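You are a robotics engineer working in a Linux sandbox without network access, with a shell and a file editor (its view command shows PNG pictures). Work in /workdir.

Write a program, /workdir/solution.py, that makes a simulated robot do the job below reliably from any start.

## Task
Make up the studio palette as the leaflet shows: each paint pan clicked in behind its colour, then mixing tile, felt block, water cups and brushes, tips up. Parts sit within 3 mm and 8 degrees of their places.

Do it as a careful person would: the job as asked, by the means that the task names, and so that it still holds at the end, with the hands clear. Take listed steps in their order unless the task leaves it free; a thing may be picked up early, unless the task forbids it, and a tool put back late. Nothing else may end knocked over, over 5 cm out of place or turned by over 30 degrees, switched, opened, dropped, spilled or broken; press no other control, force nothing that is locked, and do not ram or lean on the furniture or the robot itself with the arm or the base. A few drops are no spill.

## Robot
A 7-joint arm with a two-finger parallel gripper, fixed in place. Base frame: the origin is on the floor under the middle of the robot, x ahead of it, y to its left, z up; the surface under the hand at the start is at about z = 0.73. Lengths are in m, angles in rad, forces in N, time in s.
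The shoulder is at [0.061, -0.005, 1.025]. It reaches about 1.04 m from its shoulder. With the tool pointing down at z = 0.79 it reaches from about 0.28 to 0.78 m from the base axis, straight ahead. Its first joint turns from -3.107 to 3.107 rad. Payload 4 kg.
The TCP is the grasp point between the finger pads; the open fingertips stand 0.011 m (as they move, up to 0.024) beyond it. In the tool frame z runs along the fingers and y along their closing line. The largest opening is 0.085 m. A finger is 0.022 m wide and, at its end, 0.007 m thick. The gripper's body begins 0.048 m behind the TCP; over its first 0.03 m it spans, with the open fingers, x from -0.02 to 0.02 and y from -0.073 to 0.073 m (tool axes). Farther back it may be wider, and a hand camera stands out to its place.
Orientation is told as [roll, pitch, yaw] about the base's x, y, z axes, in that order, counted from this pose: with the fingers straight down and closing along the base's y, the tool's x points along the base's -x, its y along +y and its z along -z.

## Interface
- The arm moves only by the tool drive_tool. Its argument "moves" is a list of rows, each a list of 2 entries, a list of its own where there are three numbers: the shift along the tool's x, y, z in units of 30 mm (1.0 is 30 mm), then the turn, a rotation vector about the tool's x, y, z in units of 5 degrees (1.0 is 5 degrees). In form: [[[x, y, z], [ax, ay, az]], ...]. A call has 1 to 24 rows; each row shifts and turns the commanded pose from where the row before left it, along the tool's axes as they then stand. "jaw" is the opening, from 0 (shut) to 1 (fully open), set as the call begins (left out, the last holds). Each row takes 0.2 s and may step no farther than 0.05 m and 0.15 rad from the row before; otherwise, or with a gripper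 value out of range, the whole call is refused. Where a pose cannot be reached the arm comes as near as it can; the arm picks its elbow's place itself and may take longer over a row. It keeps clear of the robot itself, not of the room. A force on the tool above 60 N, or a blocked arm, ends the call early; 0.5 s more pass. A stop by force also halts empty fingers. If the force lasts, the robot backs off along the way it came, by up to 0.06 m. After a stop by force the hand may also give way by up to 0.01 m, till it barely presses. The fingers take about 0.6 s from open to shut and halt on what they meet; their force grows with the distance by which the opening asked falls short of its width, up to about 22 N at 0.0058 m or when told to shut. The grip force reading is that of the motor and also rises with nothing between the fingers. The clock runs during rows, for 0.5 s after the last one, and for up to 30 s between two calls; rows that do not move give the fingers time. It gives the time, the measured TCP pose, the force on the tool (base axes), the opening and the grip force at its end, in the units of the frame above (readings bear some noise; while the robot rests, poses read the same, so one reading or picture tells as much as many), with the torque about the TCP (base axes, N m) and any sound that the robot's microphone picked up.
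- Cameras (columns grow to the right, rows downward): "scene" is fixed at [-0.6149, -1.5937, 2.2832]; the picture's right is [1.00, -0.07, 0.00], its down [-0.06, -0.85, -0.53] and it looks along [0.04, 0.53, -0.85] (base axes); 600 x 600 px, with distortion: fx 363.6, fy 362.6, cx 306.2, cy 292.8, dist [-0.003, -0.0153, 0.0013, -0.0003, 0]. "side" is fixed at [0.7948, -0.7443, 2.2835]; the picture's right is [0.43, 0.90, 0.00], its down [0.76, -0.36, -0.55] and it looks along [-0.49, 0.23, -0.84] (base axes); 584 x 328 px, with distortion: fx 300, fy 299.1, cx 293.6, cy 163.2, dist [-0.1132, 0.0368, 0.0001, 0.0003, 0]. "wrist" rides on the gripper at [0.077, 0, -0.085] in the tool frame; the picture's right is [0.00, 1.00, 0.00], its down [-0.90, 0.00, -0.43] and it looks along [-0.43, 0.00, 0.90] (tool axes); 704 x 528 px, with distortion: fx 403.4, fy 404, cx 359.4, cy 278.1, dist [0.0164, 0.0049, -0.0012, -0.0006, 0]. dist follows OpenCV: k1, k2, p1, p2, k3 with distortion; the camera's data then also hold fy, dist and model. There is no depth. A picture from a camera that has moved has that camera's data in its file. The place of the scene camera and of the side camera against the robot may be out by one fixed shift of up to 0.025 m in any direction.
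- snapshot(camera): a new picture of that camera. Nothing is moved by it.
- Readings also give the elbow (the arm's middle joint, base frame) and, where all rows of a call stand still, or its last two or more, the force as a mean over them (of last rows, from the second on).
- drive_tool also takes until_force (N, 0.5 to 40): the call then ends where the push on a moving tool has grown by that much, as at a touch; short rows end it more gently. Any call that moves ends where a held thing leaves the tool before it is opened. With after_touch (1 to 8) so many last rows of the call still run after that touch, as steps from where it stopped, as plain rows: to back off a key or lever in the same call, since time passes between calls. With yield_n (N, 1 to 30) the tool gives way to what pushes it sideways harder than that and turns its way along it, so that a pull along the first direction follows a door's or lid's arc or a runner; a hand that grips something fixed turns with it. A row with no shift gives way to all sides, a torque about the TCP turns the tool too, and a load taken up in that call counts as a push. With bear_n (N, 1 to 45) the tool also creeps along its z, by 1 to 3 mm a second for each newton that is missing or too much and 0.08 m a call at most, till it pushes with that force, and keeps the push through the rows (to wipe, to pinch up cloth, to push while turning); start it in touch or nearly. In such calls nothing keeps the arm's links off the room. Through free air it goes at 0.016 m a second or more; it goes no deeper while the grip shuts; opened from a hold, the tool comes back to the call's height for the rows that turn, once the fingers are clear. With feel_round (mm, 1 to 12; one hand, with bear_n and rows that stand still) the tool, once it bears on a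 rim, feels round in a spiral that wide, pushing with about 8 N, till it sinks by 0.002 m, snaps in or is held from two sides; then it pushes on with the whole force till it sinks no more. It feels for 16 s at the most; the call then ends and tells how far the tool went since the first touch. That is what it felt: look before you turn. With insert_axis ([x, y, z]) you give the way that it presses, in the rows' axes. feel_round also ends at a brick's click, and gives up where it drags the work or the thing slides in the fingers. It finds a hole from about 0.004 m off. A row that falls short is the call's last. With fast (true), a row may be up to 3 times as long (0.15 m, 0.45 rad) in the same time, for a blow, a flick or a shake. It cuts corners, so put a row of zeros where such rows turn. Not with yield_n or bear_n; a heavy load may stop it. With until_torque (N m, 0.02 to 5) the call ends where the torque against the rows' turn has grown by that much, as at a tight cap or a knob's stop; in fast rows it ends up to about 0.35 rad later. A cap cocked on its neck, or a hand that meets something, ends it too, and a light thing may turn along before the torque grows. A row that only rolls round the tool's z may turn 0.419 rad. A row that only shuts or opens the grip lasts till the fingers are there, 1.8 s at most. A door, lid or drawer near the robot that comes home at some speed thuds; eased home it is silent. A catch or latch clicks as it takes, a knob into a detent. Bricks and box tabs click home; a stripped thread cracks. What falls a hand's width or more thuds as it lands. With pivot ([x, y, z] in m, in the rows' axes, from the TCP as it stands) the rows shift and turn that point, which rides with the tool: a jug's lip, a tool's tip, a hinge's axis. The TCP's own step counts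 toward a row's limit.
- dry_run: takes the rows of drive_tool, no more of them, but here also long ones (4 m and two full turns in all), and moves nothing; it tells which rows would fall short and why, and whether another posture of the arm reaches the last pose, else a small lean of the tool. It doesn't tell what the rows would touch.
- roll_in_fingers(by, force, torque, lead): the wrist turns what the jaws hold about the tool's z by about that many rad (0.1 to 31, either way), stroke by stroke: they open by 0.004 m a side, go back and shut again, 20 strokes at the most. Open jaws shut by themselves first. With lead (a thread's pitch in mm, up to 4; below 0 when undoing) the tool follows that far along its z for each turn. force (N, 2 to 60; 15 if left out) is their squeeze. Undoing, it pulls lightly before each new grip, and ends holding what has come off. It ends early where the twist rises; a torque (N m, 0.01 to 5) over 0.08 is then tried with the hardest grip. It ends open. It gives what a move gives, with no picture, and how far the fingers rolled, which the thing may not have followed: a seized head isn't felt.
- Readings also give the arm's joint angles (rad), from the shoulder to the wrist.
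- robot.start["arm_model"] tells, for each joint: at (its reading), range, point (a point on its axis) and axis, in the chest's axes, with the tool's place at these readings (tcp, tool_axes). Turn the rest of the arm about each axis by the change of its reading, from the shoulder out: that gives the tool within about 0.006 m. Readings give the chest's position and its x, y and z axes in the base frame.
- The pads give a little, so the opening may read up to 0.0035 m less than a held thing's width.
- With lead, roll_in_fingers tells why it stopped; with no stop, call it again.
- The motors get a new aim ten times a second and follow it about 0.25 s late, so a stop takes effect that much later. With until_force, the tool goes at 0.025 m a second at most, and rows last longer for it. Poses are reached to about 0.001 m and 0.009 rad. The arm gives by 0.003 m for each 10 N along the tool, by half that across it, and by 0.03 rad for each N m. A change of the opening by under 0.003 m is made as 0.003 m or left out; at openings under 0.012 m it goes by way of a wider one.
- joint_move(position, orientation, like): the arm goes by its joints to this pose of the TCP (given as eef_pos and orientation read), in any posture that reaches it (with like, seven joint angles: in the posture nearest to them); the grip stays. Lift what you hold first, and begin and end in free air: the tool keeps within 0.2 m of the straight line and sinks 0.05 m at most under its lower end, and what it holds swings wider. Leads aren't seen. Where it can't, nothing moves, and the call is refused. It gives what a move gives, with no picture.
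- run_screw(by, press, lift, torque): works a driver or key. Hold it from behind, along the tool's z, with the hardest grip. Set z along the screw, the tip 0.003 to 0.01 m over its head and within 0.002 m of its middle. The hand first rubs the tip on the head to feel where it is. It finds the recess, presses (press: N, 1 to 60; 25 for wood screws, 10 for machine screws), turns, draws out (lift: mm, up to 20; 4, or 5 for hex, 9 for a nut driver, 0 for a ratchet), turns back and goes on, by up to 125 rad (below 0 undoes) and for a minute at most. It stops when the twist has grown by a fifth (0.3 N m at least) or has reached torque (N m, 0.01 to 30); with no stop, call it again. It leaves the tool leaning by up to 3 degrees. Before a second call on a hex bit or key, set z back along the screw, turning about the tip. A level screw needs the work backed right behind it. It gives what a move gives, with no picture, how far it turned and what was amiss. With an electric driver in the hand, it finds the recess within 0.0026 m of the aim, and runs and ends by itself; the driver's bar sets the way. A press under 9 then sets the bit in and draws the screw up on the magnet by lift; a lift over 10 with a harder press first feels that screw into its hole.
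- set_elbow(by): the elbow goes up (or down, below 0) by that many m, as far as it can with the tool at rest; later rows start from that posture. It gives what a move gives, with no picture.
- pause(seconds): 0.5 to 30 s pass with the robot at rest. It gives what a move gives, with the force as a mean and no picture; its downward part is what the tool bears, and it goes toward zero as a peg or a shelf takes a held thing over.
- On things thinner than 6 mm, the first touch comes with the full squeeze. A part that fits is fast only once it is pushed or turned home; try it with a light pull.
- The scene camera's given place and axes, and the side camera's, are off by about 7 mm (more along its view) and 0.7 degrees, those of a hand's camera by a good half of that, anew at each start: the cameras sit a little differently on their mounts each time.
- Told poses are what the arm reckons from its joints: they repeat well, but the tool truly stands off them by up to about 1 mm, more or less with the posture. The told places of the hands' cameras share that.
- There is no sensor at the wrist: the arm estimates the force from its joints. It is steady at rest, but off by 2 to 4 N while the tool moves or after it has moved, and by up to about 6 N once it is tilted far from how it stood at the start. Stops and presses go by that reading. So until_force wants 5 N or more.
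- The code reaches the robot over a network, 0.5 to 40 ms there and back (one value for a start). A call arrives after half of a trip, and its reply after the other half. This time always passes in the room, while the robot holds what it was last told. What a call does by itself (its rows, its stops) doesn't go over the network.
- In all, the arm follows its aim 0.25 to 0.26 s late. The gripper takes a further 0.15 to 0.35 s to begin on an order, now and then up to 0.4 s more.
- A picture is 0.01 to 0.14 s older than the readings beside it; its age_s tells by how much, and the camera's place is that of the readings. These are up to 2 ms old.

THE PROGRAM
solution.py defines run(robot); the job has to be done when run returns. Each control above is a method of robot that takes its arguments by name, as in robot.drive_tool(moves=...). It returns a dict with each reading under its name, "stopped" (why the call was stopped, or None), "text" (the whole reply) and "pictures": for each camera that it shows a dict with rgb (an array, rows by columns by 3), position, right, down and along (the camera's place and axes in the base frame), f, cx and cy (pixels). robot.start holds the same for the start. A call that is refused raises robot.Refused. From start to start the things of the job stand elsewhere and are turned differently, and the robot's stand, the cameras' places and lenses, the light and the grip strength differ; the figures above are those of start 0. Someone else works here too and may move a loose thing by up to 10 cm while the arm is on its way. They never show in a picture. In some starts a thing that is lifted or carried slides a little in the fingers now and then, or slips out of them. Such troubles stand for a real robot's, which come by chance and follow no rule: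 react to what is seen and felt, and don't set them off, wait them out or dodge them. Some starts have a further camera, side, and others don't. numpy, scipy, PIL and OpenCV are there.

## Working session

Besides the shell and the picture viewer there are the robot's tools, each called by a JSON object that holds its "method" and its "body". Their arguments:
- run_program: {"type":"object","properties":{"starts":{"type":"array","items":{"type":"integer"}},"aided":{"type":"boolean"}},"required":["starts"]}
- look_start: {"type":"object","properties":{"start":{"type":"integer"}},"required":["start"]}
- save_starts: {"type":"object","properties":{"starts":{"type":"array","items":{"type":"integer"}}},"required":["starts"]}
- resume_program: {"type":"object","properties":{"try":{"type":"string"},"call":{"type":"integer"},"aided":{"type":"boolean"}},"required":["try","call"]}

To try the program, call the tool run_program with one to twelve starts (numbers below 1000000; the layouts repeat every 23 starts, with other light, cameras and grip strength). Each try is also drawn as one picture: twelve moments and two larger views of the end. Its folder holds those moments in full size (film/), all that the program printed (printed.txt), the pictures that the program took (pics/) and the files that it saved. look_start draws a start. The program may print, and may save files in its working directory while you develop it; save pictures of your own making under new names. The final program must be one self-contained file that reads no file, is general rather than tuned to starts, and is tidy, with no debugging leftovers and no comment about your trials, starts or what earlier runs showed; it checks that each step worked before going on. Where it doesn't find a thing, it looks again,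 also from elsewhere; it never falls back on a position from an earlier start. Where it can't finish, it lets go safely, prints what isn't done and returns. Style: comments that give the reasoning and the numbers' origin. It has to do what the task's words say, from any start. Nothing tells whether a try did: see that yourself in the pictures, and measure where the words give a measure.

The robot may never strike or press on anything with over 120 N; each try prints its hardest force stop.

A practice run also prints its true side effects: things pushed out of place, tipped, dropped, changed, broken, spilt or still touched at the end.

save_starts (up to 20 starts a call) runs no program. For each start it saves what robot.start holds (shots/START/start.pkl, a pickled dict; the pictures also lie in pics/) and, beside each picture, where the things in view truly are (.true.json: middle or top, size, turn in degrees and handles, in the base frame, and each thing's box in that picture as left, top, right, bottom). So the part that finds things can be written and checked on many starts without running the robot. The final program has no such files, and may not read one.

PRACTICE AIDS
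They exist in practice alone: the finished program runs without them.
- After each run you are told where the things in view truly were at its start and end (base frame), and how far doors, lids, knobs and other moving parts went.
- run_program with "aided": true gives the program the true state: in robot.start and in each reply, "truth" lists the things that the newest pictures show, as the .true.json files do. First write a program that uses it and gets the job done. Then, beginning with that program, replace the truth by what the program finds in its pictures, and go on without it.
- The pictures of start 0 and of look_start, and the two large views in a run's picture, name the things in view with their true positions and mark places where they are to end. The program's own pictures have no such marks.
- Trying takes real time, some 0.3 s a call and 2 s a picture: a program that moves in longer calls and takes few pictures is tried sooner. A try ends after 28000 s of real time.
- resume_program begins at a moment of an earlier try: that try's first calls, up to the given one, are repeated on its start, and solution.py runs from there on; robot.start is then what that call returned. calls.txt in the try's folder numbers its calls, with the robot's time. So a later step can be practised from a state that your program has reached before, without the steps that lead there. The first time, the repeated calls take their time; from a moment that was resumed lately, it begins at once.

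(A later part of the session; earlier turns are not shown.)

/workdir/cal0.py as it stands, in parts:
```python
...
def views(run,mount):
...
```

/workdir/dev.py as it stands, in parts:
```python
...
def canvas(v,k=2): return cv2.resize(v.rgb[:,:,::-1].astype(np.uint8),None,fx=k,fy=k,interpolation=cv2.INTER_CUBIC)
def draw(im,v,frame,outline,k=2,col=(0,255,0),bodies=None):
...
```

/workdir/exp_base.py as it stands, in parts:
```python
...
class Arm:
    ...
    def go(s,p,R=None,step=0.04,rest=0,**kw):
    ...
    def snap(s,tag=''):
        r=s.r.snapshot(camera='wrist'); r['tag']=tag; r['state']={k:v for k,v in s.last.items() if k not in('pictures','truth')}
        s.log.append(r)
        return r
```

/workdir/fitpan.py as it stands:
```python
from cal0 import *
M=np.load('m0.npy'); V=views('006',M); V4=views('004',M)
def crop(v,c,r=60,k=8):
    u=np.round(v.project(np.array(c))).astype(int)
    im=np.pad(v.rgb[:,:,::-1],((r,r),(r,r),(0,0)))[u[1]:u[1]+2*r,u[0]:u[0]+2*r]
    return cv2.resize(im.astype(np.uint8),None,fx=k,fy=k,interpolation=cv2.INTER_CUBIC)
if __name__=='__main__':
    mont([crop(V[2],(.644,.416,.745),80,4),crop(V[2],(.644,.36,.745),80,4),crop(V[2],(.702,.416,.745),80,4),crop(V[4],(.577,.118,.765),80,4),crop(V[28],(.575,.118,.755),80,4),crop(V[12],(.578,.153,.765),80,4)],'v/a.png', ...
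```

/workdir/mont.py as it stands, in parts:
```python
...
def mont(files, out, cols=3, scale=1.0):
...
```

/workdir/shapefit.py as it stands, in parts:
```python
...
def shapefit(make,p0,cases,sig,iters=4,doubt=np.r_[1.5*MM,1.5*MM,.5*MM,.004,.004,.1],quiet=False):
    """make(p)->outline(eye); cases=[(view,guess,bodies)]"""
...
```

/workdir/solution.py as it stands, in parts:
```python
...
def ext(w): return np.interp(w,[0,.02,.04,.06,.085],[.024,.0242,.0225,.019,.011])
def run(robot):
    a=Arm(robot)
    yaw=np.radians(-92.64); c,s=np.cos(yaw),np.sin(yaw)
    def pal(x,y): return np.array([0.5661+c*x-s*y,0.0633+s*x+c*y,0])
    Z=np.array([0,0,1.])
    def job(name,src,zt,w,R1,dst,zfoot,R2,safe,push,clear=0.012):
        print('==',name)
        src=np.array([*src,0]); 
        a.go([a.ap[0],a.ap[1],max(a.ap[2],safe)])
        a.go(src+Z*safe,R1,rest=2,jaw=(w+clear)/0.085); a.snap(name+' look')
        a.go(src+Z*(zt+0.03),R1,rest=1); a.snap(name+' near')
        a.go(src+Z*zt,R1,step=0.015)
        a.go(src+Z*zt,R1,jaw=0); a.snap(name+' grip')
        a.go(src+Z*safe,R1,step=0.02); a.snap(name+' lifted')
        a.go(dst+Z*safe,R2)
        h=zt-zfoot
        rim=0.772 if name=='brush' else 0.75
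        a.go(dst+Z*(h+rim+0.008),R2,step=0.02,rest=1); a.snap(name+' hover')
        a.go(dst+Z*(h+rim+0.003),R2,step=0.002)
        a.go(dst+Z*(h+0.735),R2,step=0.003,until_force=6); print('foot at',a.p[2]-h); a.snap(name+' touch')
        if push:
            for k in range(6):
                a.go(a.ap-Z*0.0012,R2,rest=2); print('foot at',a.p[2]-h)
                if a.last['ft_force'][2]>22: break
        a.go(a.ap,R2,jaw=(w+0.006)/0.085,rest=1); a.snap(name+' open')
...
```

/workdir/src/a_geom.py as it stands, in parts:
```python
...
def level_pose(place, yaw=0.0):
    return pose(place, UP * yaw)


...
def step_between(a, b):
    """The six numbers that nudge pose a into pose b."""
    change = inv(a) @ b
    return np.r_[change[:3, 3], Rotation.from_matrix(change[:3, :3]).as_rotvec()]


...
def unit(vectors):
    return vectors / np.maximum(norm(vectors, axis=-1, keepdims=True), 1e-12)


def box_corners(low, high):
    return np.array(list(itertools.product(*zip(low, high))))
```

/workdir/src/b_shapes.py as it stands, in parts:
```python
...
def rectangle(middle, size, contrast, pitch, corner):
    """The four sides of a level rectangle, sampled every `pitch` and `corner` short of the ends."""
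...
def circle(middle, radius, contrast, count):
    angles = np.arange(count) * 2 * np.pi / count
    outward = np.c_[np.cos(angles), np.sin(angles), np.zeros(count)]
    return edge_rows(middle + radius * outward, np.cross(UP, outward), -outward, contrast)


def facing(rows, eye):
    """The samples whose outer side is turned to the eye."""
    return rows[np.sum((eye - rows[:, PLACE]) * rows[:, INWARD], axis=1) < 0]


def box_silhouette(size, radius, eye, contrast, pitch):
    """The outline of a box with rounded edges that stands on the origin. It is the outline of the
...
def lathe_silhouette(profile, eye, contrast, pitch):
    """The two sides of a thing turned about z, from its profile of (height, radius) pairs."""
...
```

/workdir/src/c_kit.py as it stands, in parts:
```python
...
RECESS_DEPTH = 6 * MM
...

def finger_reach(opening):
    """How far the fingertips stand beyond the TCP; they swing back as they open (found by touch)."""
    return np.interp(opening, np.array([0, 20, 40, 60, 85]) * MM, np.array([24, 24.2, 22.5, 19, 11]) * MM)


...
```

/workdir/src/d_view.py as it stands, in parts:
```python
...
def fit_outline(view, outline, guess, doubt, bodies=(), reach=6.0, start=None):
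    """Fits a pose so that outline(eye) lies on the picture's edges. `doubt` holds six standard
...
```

View /workdir/v/b.png

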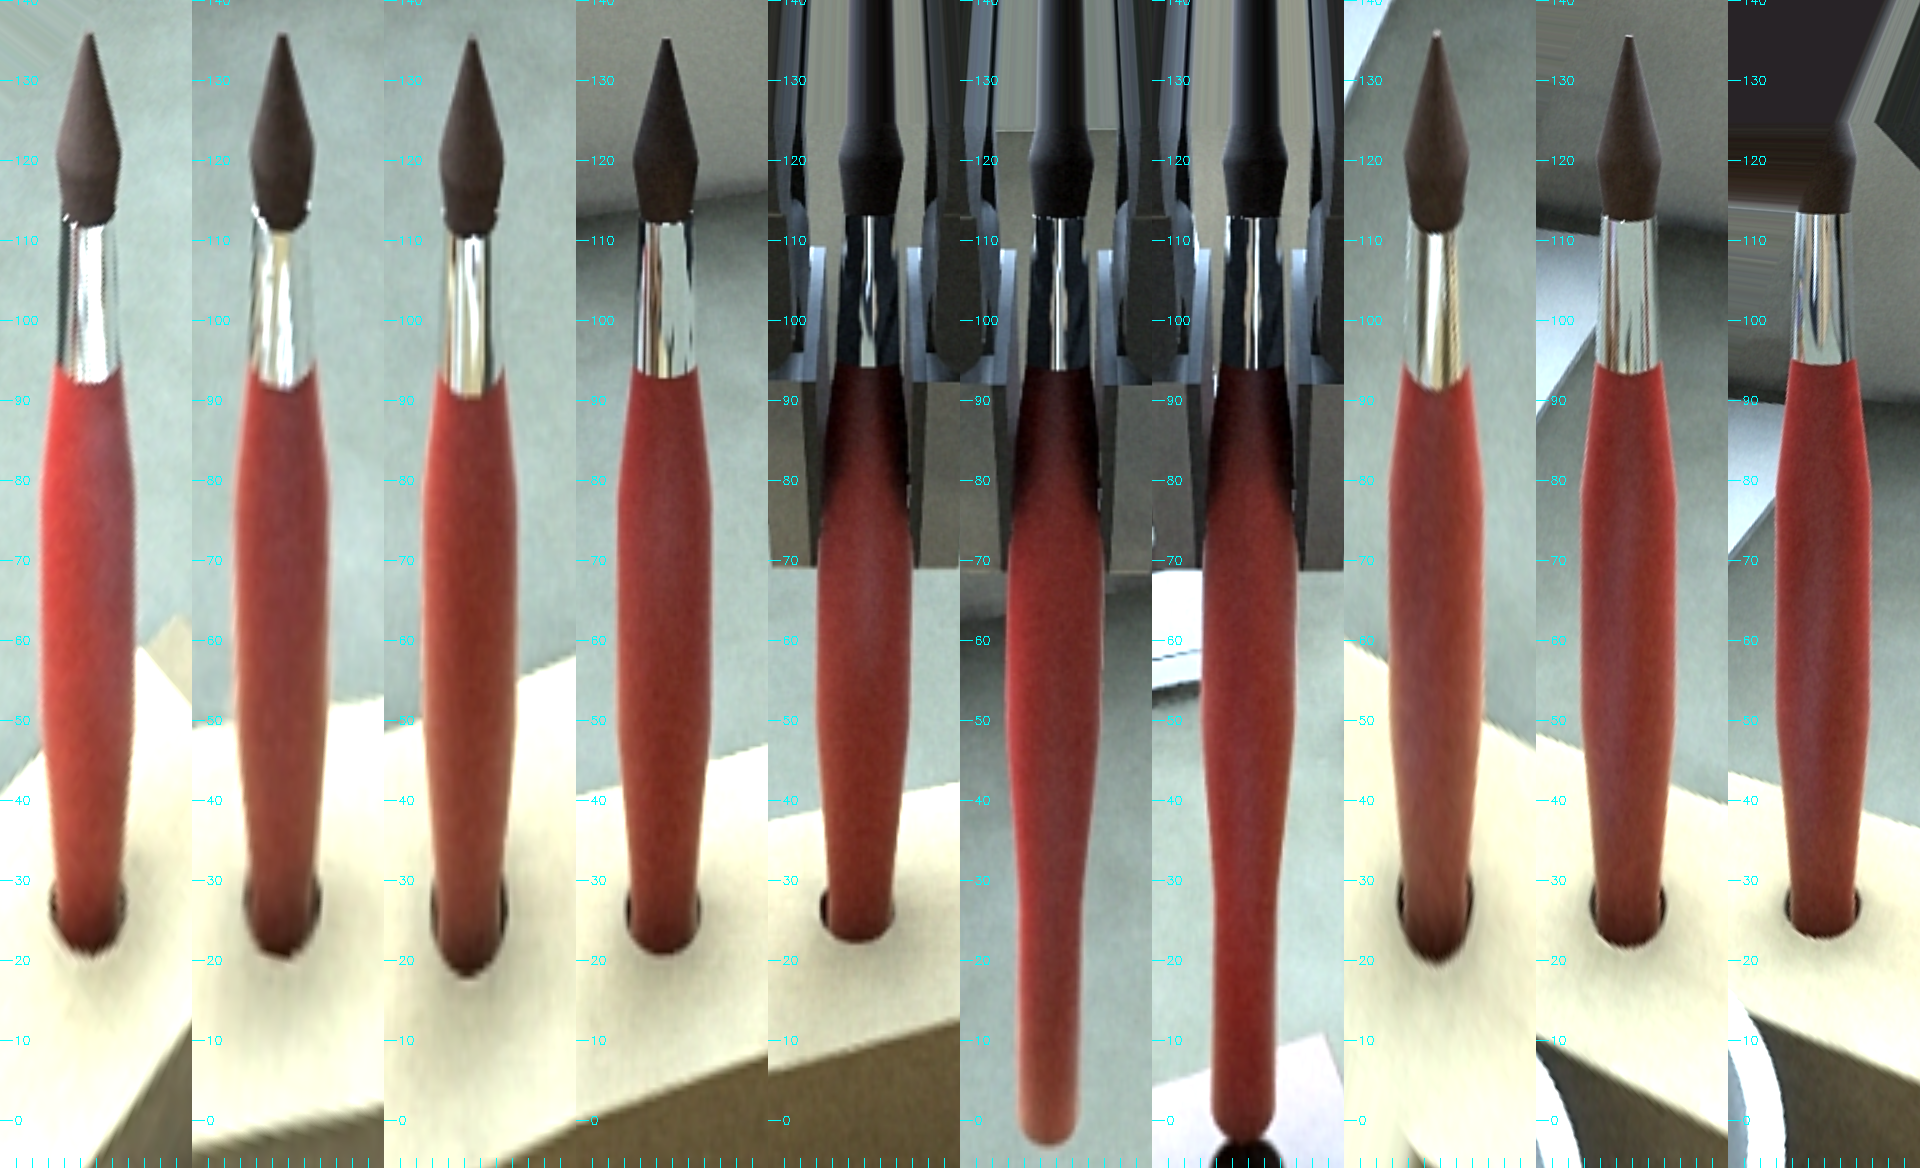

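```bash
cd /workdir && python - <<'EOF'
s=open('src/c_kit.py').read()
i=s.index('def finger_reach')
hand=s[i:]
s=s[:i]+'''PAN_SHELL = np.array([30, 20, 14.65]) * MM
PAN_PAINT = np.array([27.7, 17.7, 15.7]) * MM
BRUSH_PROFILE = np.array([(1.5, 4), (26, 4), (51, 6), (78, 6), (94.5, 4.2),
                          (113, 3.3), (120, 4), (135, 0.3)]) * MM
FERRULE = 94.5 * MM


def pan_outline(eye):
    """A white shell, and the paint that stands a little proud of it and hides its far rim."""
    shell = box_silhouette(PAN_SHELL, 1 * MM, eye, ANY, 2 * MM)
    paint = rectangle(UP * PAN_SHELL[2], PAN_PAINT, DARK, 2 * MM, 2.5 * MM)
    slant = np.sum(unit(paint[:, PLACE] - eye) * -paint[:, INWARD], axis=1)
    return np.vstack([shell, paint[(slant < 0.35) & (eye[2] > PAN_SHELL[2])]])


def tile_outline(eye):
    return box_silhouette(TILE.size, 2.2 * MM, eye, ANY, 3 * MM)


def felt_outline(eye):
    return box_silhouette(FELT.size, 2.7 * MM, eye, ANY, 2.5 * MM)


CUP_RIM = np.vstack([circle(UP * 38 * MM, 16.9 * MM, DARK, 40), circle(UP * 38 * MM, 20.1 * MM, BRIGHT, 40)])


def cup_outline(eye):
    foot = facing(circle(np.zeros(3), 19.3 * MM, ANY, 48), eye)
    wall = lathe_silhouette(np.array([(3, 19.3), (30, 19.9)]) * MM, eye, ANY, 3 * MM)
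    return np.vstack([CUP_RIM, foot, wall])


def brush_outline(eye):
    """The red handle with both its ends, and the bristles; the ferrule only mirrors the room."""
    toward = unit(eye * [1, 1, 0])
    sides = lathe_silhouette(BRUSH_PROFILE, eye, RED, 2.5 * MM)
    bristles = sides[sides[:, 2] > 115 * MM]
    bristles[:, CONTRAST] = ANY
    ends = []
    for height, radius, inward in ((0, 3.3 * MM, UP), (FERRULE, 4.2 * MM, -UP)):
        ring = circle(UP * height, radius, RED, 36)
        ring = ring[ring[:, INWARD] @ toward < -0.7]
        ring[:, INWARD] = inward
        ends.append(ring)
    return np.vstack([sides[sides[:, 2] < FERRULE - MM], bristles, *ends])


@dataclass(eq=False)
class Kind:
    name: str
    size: np.ndarray        # length, width between the fingers, height
    outline: callable
    face: np.ndarray        # the flat pattern on its top by which it is searched for
    round: bool
    depth: float            # how deep it goes into the palette
    tips: float             # how high above its foot the fingertips take it
    leans: tuple            # the hand's leans to choose from, in degrees


def top_face(length, width, contrast=BRIGHT):
    return rectangle(np.zeros(3), (length * MM, width * MM), contrast, 2 * MM, 2.5 * MM)


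PAN = Kind("paint pan", np.array([30, 20, 16]) * MM, pan_outline,
           np.vstack([top_face(30.5, 20.5), top_face(27, 17, DARK)]), False, RECESS_DEPTH, 7.5 * MM,
           (0, 8, 14, 20))
TILE = Kind("mixing tile", np.array([110, 37.9, 16.2]) * MM, tile_outline, top_face(109, 37), False,
            RECESS_DEPTH, 7.5 * MM, (0, 10))
FELT = Kind("felt block", np.array([45.9, 31.85, 21.85]) * MM, felt_outline, top_face(44.5, 30.5), False,
            RECESS_DEPTH, 8.5 * MM, (0, 10, 20))
CUP = Kind("water cup", np.array([40, 40, 38]) * MM, cup_outline, CUP_RIM * np.r_[1, 1, 0, np.ones(7)], True,
           RECESS_DEPTH, 17 * MM, (0, 10, 20))
BRUSH = Kind("brush", np.array([12, 12, 135]) * MM, brush_outline, None, True, 22 * MM, 62 * MM, (28, 35))


'''+hand
open('src/c_kit.py','w').write(s)
EOF
cat > t2.py <<'EOF'
from shapefit import *
A=dict(red=(PAN,2,level_pose((.702,.416,.734))),orange=(PAN,10,level_pose((.528,.304,.734))),tile=(TILE,18,level_pose((.583,-.221,.738),-95*DEG)),felt=(FELT,26,level_pose((.511,-.195,.738),-20*DEG)),cup=(CUP,34,level_pose((.64,-.265,.738),-20*DEG)),brush=(BRUSH,42,level_pose((.703,-.266,.738),-20*DEG)))
C=[];FF=[];ims=[]
for n,(K,i,P) in A.items():
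    H=inv(V[i].tool)@P; Hc=inv(V[i].camera)@P
    for j in range(i,i+4):
        v=V[j]; g=v.camera@Hc
        for d in (np.r_[1.5*MM,1*MM,.4*MM,.01,.01,.01],np.r_[4*MM,1*MM,4*MM,.01,.1,.01]):
            f=fit_outline(v,K.outline,g,d,v.hand,6); print(n,j,np.round(step_between(g,f.frame)*1e3,1),round(f.agreement,2),round(f.in_view,2),end=' | ')
        print()
        if j==i+2:
            im=canvas(v,3); draw(im,v,f.frame,K.outline,3,bodies=v.hand); ims.append(im[450:1550,760:1400])
mont(ims,'v/a.png',6,.55)
EOF
python t2.py
```

```text
red 2 [ -0.   -0.8   0.5  -1.9 -14.3   3.5] 1.0 0.37 | red 2 [ -0.3  -0.8   0.9  -2.3 -16.7   3.7] 1.0 0.37 | 
red 3 [  0.4  -0.6   0.2  -0.4 -16.9   1.8] 0.88 0.37 | red 3 [  0.5  -0.6   0.2  -0.9 -23.2   2.1] 0.88 0.37 | 
red 4 [  0.2  -0.5   0.3  -2.9 -12.8   4.6] 1.0 0.37 | red 4 [  0.2  -0.5   0.4  -3.  -16.6   4.7] 1.0 0.37 | 
red 5 [ -0.   -0.7   0.5  -3.2 -11.    4. ] 1.0 0.37 | red 5 [ -0.3  -0.7   0.8  -3.4 -12.2   4.1] 1.0 0.37 | 
orange 10 [ 0.1 -0.5  0.1 -0.1  4.9  1.4] 1.0 0.37 | orange 10 [-0.  -0.5  0.2 -0.1  8.   1.4] 1.0 0.37 | 
orange 11 [ 0.4 -0.4 -0.3 -0.3  3.1  0.5] 1.0 0.36 | orange 11 [ 0.7 -0.3 -0.8 -0.4  0.5  0.5] 1.0 0.36 | 
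orange 12 [ 0.  -0.5  0.  -1.4  7.7  1.8] 0.97 0.37 | orange 12 [-0.1 -0.5  0.2 -1.4 11.9  1.8] 0.97 0.37 | 
orange 13 [ 0.1 -0.5 -0.   0.   8.1  0.9] 0.94 0.37 | orange 13 [-0.  -0.5  0.1 -0.  11.9  0.8] 0.94 0.37 | 
tile 18 [-0.4  0.7  0.1 -0.2  1.1  0.2] 1.0 0.76 | tile 18 [-0.4  0.7  0.1 -0.3  1.3  0.2] 1.0 0.76 | 
tile 19 [-0.1  0.9 -0.4  0.6 -6.3  0.4] 0.95 0.77 | tile 19 [-0.1  0.9 -0.4  0.8 -7.7  0.3] 0.95 0.77 | 
tile 20 [-0.4  0.7  0.1 -0.9  0.4  0.9] 0.95 0.76 | tile 20 [-0.4  0.7  0.2 -0.8  0.7  0.8] 0.95 0.76 | 
tile 21 [-0.3  0.7  0.2  2.3  4.5 -0.2] 1.0 0.76 | tile 21 [-0.3  0.7  0.2  2.4  5.3 -0.2] 1.0 0.76 | 
felt 26 [-0.3 -0.   0.5 -0.4 -4.9  2.7] 1.0 0.5 | felt 26 [-0.5 -0.   0.7 -0.5  0.4  2.9] 1.0 0.5 | 
felt 27 [-0.  -0.2  0.2 -1.8 -6.8 -0.3] 1.0 0.5 | felt 27 [  0.6  -0.2  -0.4  -1.6 -38.9   0.2] 1.0 0.5 | 
felt 28 [-0.2 -0.   0.5 -0.4 -4.5  1.9] 1.0 0.53 | felt 28 [-0.4 -0.   0.7 -0.4  1.1  2.1] 1.0 0.53 | 
felt 29 [-0.3 -0.   0.5 -0.6 -5.2  3.5] 1.0 0.52 | felt 29 [-0.4 -0.   0.7 -0.6 -2.4  3.8] 1.0 0.52 | 
cup 34 [ 0.9 -0.6  0.4 -4.3 -2.7 -0.7] 0.86 0.71 | cup 34 [ 0.8 -0.6  0.5 -4.4 -2.6 -0.7] 0.86 0.71 | 
cup 35 [ 0.8 -0.7  0.4 -5.1 -1.8 -1.4] 0.92 0.71 | cup 35 [ 0.7 -0.7  0.5 -5.4 -1.5 -1.4] 0.92 0.7 | 
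cup 36 [ 0.8 -0.7  0.4 -5.  -2.1 -0.1] 0.87 0.7 | cup 36 [ 0.8 -0.7  0.5 -4.9 -2.  -0.1] 0.87 0.7 | 
cup 37 [ 1.1 -0.4  0.3  1.7 -5.6  0.8] 0.82 0.71 | cup 37 [ 1.  -0.4  0.3  1.8 -5.8  0.8] 0.82 0.71 | 
brush 42 [ 3.   1.   0.1 14.6  0.7  0.2] 0.61 0.69 | brush 42 [  4.1   1.    0.5  15.6 -23.    0.3] 0.64 0.69 | 
brush 43 [ 1.5  1.  -0.  15.3 14.9  0.3] 0.96 0.69 | brush 43 [ 1.9  1.  -0.6 14.5 28.5 -0. ] 0.95 0.71 | 
brush 44 [ 1.6  0.8 -0.  12.7 13.8  0.2] 0.93 0.7 | brush 44 [ 2.5  0.7 -1.2 10.  43.4 -0.2] 0.87 0.7 | 
brush 45 [ 2.2  0.   0.3  1.6  4.5 -0.1] 0.69 0.69 | brush 45 [ 2.7 -0.   0.7  1.5 -9.9 -0. ] 0.7 0.69 | 
```

View /workdir/v/a.png

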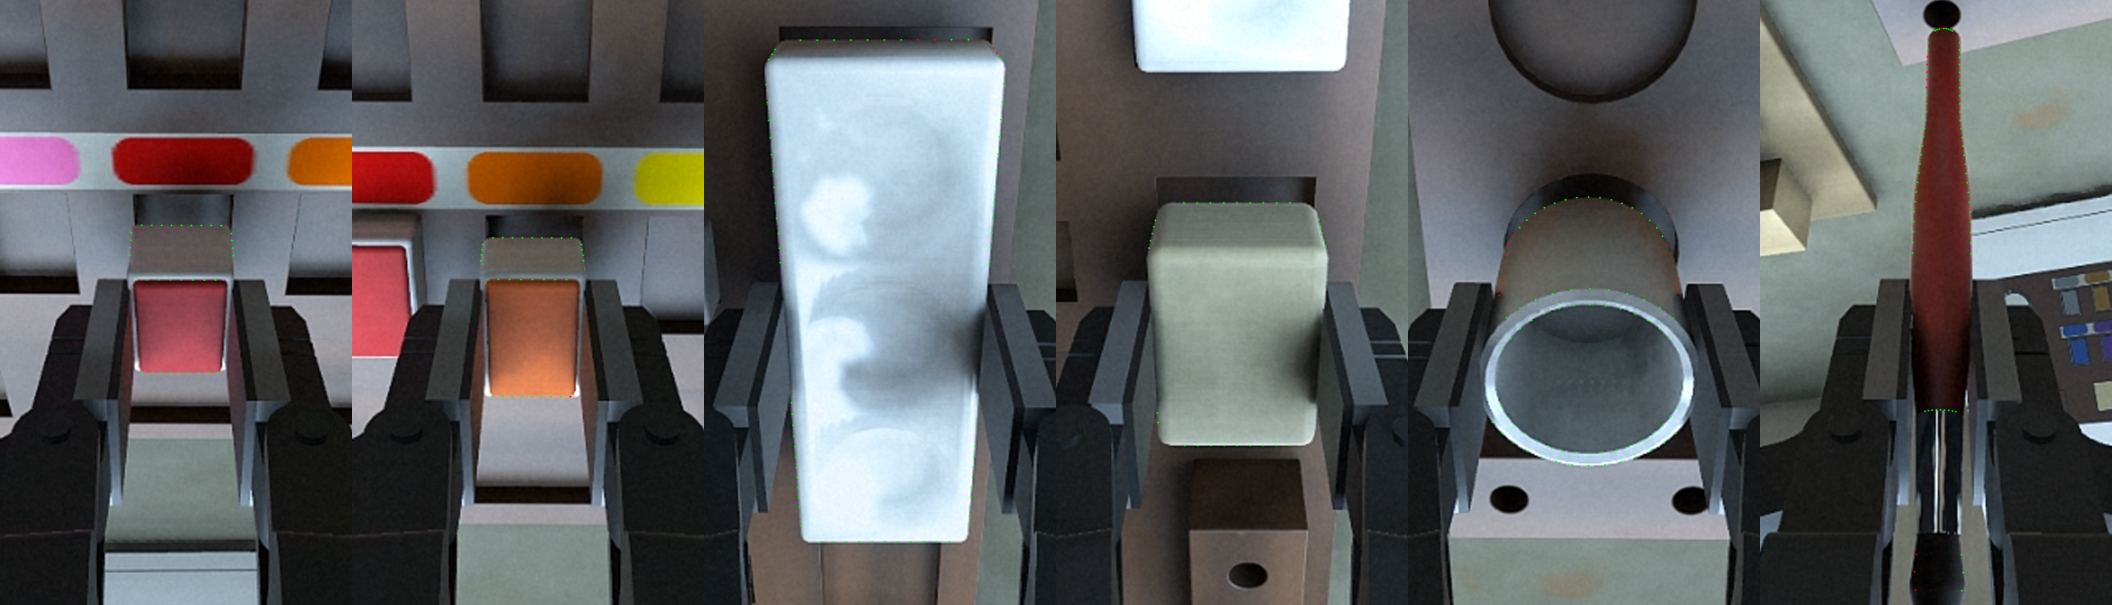

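```bash
cd /workdir && cat > sf5.py <<'EOF'
from shapefit import *
def make(p,low=-1):
    r0,z0,z1,r1,z2,zf,rf,hf=p*MM
    prof=np.array([(.0025,r0),(z0,r0),(z1,r1),(z2,r1),(zf,rf),(.113,.0033),(.12,.004),(.135,.0003)])
    def o(eye):
        toward = unit(eye * [1, 1, 0])
        sides = lathe_silhouette(prof, eye, RED, 2.5 * MM)
        bristles = sides[sides[:, 2] > 114 * MM]; bristles[:, CONTRAST] = ANY
        ends = []
        for height, radius, inward in ((hf, r0, UP), (zf, rf, -UP)):
            ring = circle(UP * height, radius, RED, 36)
            ring = ring[ring[:, INWARD] @ toward < -0.7]
            ring[:, INWARD] = inward
            ends.append(ring)
        R=np.vstack([sides[sides[:, 2] < .0935], bristles, *ends])
        return R
    return o
b1=level_pose((.7035,-.266,.738)); b2=level_pose((.7095,-.196,.738))
rack=lambda b:[put(b,box_corners((-.004,-.004,-.004),(.004,.004,.024)))]
cases=[(V[i],b,V[i].hand+rack(b)) for i in (16,32,40,41,42) for b in (b1,b2)]+[(V[j],V[j].camera@inv(V[42].camera)@b1,V[j].hand) for j in (43,44)]
p,F=shapefit(make,[4,26,51,6,78,94.5,4.2,1.6],cases,[.5,3,3,.5,3,1,.5,1],doubt=np.r_[1*MM,1*MM,.3*MM,.006,.006,.001])
EOF
python sf5.py
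```

```text
[ 3.69 26.78 50.38  5.79 77.27 94.96  4.08  1.43] [0.07 1.05 0.59 0.02 0.68 0.13 0.06 0.44] 0.956
[ 3.66 26.96 50.31  5.77 77.68 94.96  3.99  1.54] [0.05 0.73 0.48 0.02 0.5  0.13 0.05 0.42] 0.999
[ 3.66 26.95 50.31  5.77 77.79 94.94  3.96  1.53] [0.05 0.72 0.47 0.02 0.58 0.13 0.05 0.42] 0.997
[ 3.66 26.94 50.32  5.77 77.82 94.94  3.96  1.53] [0.05 0.73 0.47 0.02 0.56 0.13 0.05 0.42] 0.996
[ 0.9  0.1 -0.   0.1  1.  -0. ] 0.99 0.65
[ 0.6  0.1  0.1  0.5  1.3 -0. ] 1.0 0.55
[0.6 0.7 0.  0.6 0.7 0. ] 1.0 0.68
[ 0.7  0.4 -0.  -0.9 -0.9 -0. ] 1.0 0.56
[ 0.3  1.4  0.   3.1 -0.9 -0. ] 1.0 0.67
[-0.   0.8  0.1  0.4  1.   0. ] 1.0 0.7
[ 0.1  1.1  0.1  2.7 -1.8  0. ] 1.0 0.69
[-0.4  0.6  0.3  0.5  2.2  0. ] 0.99 0.71
[ 0.5  0.7  0.2 14.2 -3.6  0. ] 1.0 0.4
[-0.5  0.3  0.5  0.6  1.8 -0. ] 1.0 0.61
[ 0.2  0.8  0.2 15.3 -1.7  0. ] 0.99 0.71
[ 0.3  0.6  0.2 13.3 -2.3 -0. ] 0.99 0.71
```

```bash
cd /workdir && python - <<'EOF'
s=open('src/c_kit.py').read()
s=s.replace('''np.array([(1.5, 4), (26, 4), (51, 6), (78, 6), (94.5, 4.2),
                          (113, 3.3), (120, 4), (135, 0.3)]) * MM
FERRULE = 94.5 * MM''','''np.array([(2.5, 3.7), (27, 3.7), (50.3, 5.8), (77.8, 5.8), (95, 4),
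                          (113, 3.3), (120, 4), (135, 0.3)]) * MM
FERRULE = 95 * MM''').replace("((0, 3.3 * MM, UP), (FERRULE, 4.2 * MM, -UP))","((1.5 * MM, 3.7 * MM, UP), (FERRULE, 4 * MM, -UP))")
open('src/c_kit.py','w').write(s)
open('solution.py','w').write(open('exp_base.py').read()+'''
def run(robot):
    a=Arm(robot)
    for rows in ([[[0,0,3],[0,0,0]],[[-14,0,0],[0,0,0]],[[14,0,0],[0,0,0]]], [[[0,0,3],[0,0,0]],[[0,0,0],[0,0,-14]]], [[[0,0,3],[0,0,0]]]):
        r=robot.dry_run(moves=rows); print({k:v for k,v in r.items()})
    a.go([0.575,0.10,0.83],hand(-2.6),rest=2,jaw=0.25)
    rng=np.random.default_rng(0); z=0.83; p=np.array([0.575,0.10,0.81]); a.go(p,rest=1)
    Z=[[0,0,0],[0,0,0]]
    cum=np.zeros(3)
    steps=[(0,0,5),(0,0,5),(0,0,1.5),(0,0,1.5),(0.5,0,1.5),(0,0.5,1.5),(-0.5,-0.5,1.5),(0,0,3),(0,0,3),(0,0,-20),(0,0,15),(0,0,2),(0,0,2),(0.3,0.3,2),(0,0,2),(0,0,-20),(0,0,15),(0.4,0,2),(0,-0.4,2),(0,0,2),(0,0,2),(0,0,0),(0,0,0)]
    r=a.snap('0'); r['cum']=cum.copy()
    for k,d in enumerate(steps):
        d=np.array(d,float); cum+=d
        a.last=robot.drive_tool(moves=[[list(d/30),[0,0,0]],Z],**({'until_force':6} if k>15 else {}))
        r=a.snap(str(k)); r['cum']=cum.copy()
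    pickle.dump(a.log,open('log.pkl','wb'))
''')
EOF
```

```text
(no output)
```

{"method": "run_program", "body": {"starts": [0], "aided": true}}

```text
start 0: the program ran to its end; ended at 25 s after 52 calls; force stops 0; side effects: none; picture: runs/007_start0/film.png
truly, at the start (base frame, m): studio palette middle [0.566, 0.063, 0.751], turned -93.0 degrees; water cup middle [0.666, -0.184, 0.757], turned -23.0 degrees; mop brush middle [0.709, -0.196, 0.805], turned -95.0 degrees; water cup middle [0.64, -0.265, 0.757], turned -95.0 degrees; mop brush middle [0.703, -0.266, 0.805], turned -95.0 degrees; mixing tile middle [0.583, -0.221, 0.746], turned -95.0 degrees; felt blotting block middle [0.511, -0.195, 0.749], turned -20.0 degrees; yellow paint pan middle [0.644, 0.36, 0.742], turned -90.0 degrees; orange paint pan middle [0.528, 0.304, 0.742], turned -90.0 degrees; red paint pan middle [0.702, 0.416, 0.742], turned -90.0 degrees; pink paint pan middle [0.586, 0.36, 0.742], turned -90.0 degrees; purple paint pan middle [0.702, 0.304, 0.742], turned -90.0 degrees; blue paint pan middle [0.528, 0.416, 0.742], turned -90.0 degrees; teal paint pan middle [0.586, 0.304, 0.742], turned -90.0 degrees; green paint pan middle [0.702, 0.36, 0.742], turned -90.0 degrees; brown paint pan middle [0.528, 0.36, 0.742], turned -90.0 degrees
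truly, at the end (base frame, m): studio palette middle [0.566, 0.063, 0.751], turned -93.0 degrees; water cup middle [0.666, -0.184, 0.757], turned -23.0 degrees; mop brush middle [0.709, -0.196, 0.805], turned -95.0 degrees; water cup middle [0.64, -0.265, 0.757], turned -95.0 degrees; mop brush middle [0.703, -0.266, 0.805], turned -95.0 degrees; mixing tile middle [0.583, -0.221, 0.746], turned -95.0 degrees; felt blotting block middle [0.511, -0.195, 0.749], turned -20.0 degrees; yellow paint pan middle [0.644, 0.36, 0.742], turned -90.0 degrees; orange paint pan middle [0.528, 0.304, 0.742], turned -90.0 degrees; red paint pan middle [0.702, 0.416, 0.742], turned -90.0 degrees; pink paint pan middle [0.586, 0.36, 0.742], turned -90.0 degrees; purple paint pan middle [0.702, 0.304, 0.742], turned -90.0 degrees; blue paint pan middle [0.528, 0.416, 0.742], turned -90.0 degrees; teal paint pan middle [0.586, 0.304, 0.742], turned -90.0 degrees; green paint pan middle [0.702, 0.36, 0.742], turned -90.0 degrees; brown paint pan middle [0.528, 0.36, 0.742], turned -90.0 degrees
 0.038], 'yaw': -23.0, 'tilt': 0, 'foot_top_z': [0.738, 0.776]}, {'name': 'mop brush', 'centre': [0.709, -0.196, 0.805], 'size': [0.012, 0.012, 0.135], 'yaw': -95.0, 'tilt': 0, 'foot_top_z': [0.738, 0.873]}, {'name': 'water cup', 'centre': [0.64, -0.265, 0.757], 'size': [0.04, 0.04, 0.038], 'yaw': -95.0, 'tilt': 0, 'foot_top_z': [0.738, 0.776]}, {'name': 'mop brush', 'centre': [0.703, -0.266, 0.805], 'size': [0.012, 0.012, 0.135], 'yaw': -95.0, 'tilt': 0, 'foot_top_z': [0.738, 0.873]}, {'name': 'mixing tile', 'centre': [0.583, -0.221, 0.746], 'size': [0.11, 0.038, 0.016], 'yaw': -95.0, 'tilt': 0, 'foot_top_z': [0.738, 0.754]}, {'name': 'felt blotting block', 'centre': [0.511, -0.195, 0.749], 'size':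 [0.046, 0.032, 0.022], 'yaw': -20.0, 'tilt': 0, 'foot_top_z': [0.738, 0.76]}, {'name': 'yellow paint pan', 'centre': [0.644, 0.36, 0.742], 'size': [0.02, 0.03, 0.016], 'yaw': -90.0, 'tilt': 0, 'foot_top_z': [0.734, 0.75]}, {'name': 'orange paint pan', 'centre': [0.528, 0.304, 0.742], 'size': [0.02, 0.03, 0.016], 'yaw': -90.0, 'tilt': 0, 'foot_top_z': [0.734, 0.75]}, {'name': 'red paint pan', 'centre': [0.702, 0.416, 0.742], 'size': [0.02, 0.03, 0.016], 'yaw': -90.0, 'tilt': 0, 'foot_top_z': [0.734, 0.75]}, {'name': 'pink paint pan', 'centre': [0.586, 0.36, 0.742], 'size': [0.02, 0.03, 0.016], 'yaw': -90.0, 'tilt': 0, 'foot_top_z': [0.734, 0.75]}, {'name': 'purple paint pan', 'centre': [0.702, 0.304, 0.742], 'size': [0.02, 0.03, 0.016], 'yaw': -90.0, 'tilt': 0, 'foot_top_z': [0.734, 0.75]}, {'name': 'blue paint pan', 'centre': [0.528, 0.416, 0.742], 'size': [0.02, 0.03, 0.016], 'yaw': -90.0, 'tilt': 0, 'foot_top_z': [0.734, 0.75]}, {'name': 'teal paint pan', 'centre': [0.586, 0.304, 0.742], 'size': [0.02, 0.03, 0.016], 'yaw': -90.0, 'tilt': 0, 'foot_top_z': [0.734, 0.75]}, {'name': 'green paint pan', 'centre': [0.702, 0.36, 0.742], 'size': [0.02, 0.03, 0.016], 'yaw': -90.0, 'tilt': 0, 'foot_top_z': [0.734, 0.75]}, {'name': 'brown paint pan', 'centre': [0.528, 0.36, 0.742], 'size': [0.02, 0.03, 0.016], 'yaw': -90.0, 'tilt': 0, 'foot_top_z': [0.734, 0.75]}], 'pictures': {}}
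go [0.575 0.1   0.83 ] err [ 0.4 -0.3  0. ] [ 4. -0. -2.] adj [ 0.2 -0.1 -0.   0.8 -0.9 -0.4]  2.2 [0.4, -0.4, 0.8] [0.43, -0.43, 0.6] 0.0208 0.2 None [-0.051, 0.777, -0.408, 1.511, 0.353, 0.925, 2.628] []
go [0.575 0.1   0.81 ] err [-0.3 -0.3  0.6] [ 3.  1. -1.] adj [-0.1 -0.1  0.2  0.1  0.2 -0.5]  3.1 [0.2, -1.2, 1.6] None 0.0208 0.1 None [-0.045, 0.805, -0.398, 1.531, 0.367, 0.88, 2.616] []
```

```bash
cd /workdir && head -3 runs/007_start0/printed.txt | sed "s/'truth'.*//" | cut -c1-1200; cat > t3.py <<'EOF'
from cal0 import *
M=np.load('m0.npy'); V=views('007',M); L=pickle.load(open('runs/007_start0/log.pkl','rb'))
P0=level_pose((0.56585,0.06312,0.75),-1.61669)
F=[fit_outline(v,palette_outline,P0,np.r_[[3*MM]*3,.02,.02,.02],v.hand,5) for v in V]
TC=inv(V[0].tool)@V[0].camera
rows=[]
for v,f,l in zip(V,F,L):
    true_cam=P0@inv(f.frame)@v.camera
    pt=inv(TC)@np.r_[0,0,.03,1]
    a=(true_cam@pt)[:3]; b=(v.camera@pt)[:3]; c=put(v.tool,[0,0,.03]); d=put(V[0].tool,np.r_[0,0,.03]+l['cum']*MM)
    rows.append(np.r_[a-d,b-d,c-d]*1e3)
rows=np.array(rows); rows-=rows.mean(0)
np.set_printoptions(suppress=True,precision=2,linewidth=150)
for r,l in zip(rows,L): print(l['cum'],r[:3],r[3:6],r[6:])
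print('true-cmd',rows[:,:3].std(0),'true-toldcam',(rows[:,:3]-rows[:,3:6]).std(0),'true-toldtcp',(rows[:,:3]-rows[:,6:]).std(0))
EOF
python t3.py
```

```text
{'stopped': None, 'text': 'would fall short: row 2, 3 (row 2: joint 4 at its end (1 is at the shoulder); short by 0.221 m and 0.0 rad; another posture of the arm reaches the last pose)', 'would fall short': 'row 2, 3 (row 2: joint 4 at its end (1 is at the shoulder); short by 0.221 m and 0.0 rad; another posture of the arm reaches the last pose)', 
{'stopped': None, 'text': 'every row is in reach', 'every row is in reach': '', 
{'stopped': None, 'text': 'every row is in reach', 'every row is in reach': '', 
[0. 0. 0.] [-0.24  0.25  0.59] [-0.14  0.14  0.52] [-0.29  0.03  0.45]
[0. 0. 5.] [-0.08  0.25  0.24] [-0.    0.07  0.38] [-0.09  0.11  0.45]
[ 0.  0. 10.] [-0.04  0.08  0.01] [-0.06  0.06  0.  ] [-0.29 -0.11  0.05]
[ 0.   0.  11.5] [ 0.16  0.05 -0.21] [ 0.17 -0.03 -0.27] [ 0.11  0.09 -0.25]
[ 0.  0. 13.] [0.11 0.03 0.23] [0.08 0.06 0.43] [0.11 0.08 0.15]
[ 0.5  0.  14.5] [0.03 0.22 0.41] [-0.06  0.35  0.27] [0.01 0.15 0.35]
[ 0.5  0.5 16. ] [ 0.21 -0.26  0.58] [ 0.4  -0.38  0.56] [ 0.28 -0.36  0.85]
[ 0.   0.  17.5] [-0.42  0.21 -0.21] [-0.33  0.19 -0.17] [-0.29  0.26 -0.05]
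[ 0.   0.  20.5] [-0.53  0.17 -0.29] [-0.47  0.24 -0.3 ] [-0.39  0.25 -0.05]
[ 0.   0.  23.5] [0.11 0.25 0.38] [-0.06  0.32  0.41] [0.01 0.34 0.25]
[0.  0.  3.5] [-0.32  0.34  0.01] [-0.32  0.13 -0.  ] [-0.39  0.42 -0.05]
[ 0.   0.  18.5] [-0.03  0.06 -0.13] [-0.17  0.05 -0.4 ] [-0.09 -0.14 -0.25]
[ 0.   0.  20.5] [-0.16 -0.03 -0.29] [-0.16  0.05 -0.09] [-0.19 -0.05 -0.15]
[ 0.   0.  22.5] [-0.1  -0.   -0.14] [-0.14  0.05  0.02] [-0.09  0.04 -0.05]
[ 0.3  0.3 24.5] [ 0.16 -0.3  -0.08] [ 0.08 -0.31 -0.22] [ 0.29 -0.28 -0.35]
[ 0.3  0.3 26.5] [ 0.11 -0.27 -0.09] [ 0.32 -0.44  0.  ] [-0.01 -0.29 -0.15]
[0.3 0.3 6.5] [ 0.37 -0.59  0.3 ] [ 0.31 -0.46  0.16] [ 0.4  -0.31  0.15]
[ 0.3  0.3 21.5] [-0.39  0.15 -0.21] [-0.41 -0.06 -0.12] [-0.31 -0.07 -0.05]
[ 0.7  0.3 23.5] [ 0.01  0.01 -0.14] [ 0.03  0.07 -0.19] [ 0.09  0.11 -0.15]
[ 0.7 -0.1 25.5] [-0.    0.45 -0.22] [ 0.2   0.72 -0.06] [ 0.11  0.4  -0.25]
[ 0.7 -0.1 27.5] [ 0.01  0.42 -0.13] [-0.13  0.26 -0.28] [ 0.01  0.19 -0.15]
[ 0.7 -0.1 29.5] [ 0.3  -0.59 -0.32] [ 0.23 -0.42 -0.3 ] [ 0.31 -0.42 -0.35]
[ 0.7 -0.1 29.5] [ 0.36 -0.45 -0.12] [ 0.37 -0.32 -0.17] [ 0.41 -0.22 -0.15]
[ 0.7 -0.1 29.5] [ 0.35 -0.46 -0.16] [ 0.26 -0.32 -0.18] [ 0.31 -0.22 -0.25]
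true-cmd [0.24 0.3  0.27] true-toldcam [0.1  0.13 0.12] true-toldtcp [0.09 0.15 0.13]
```

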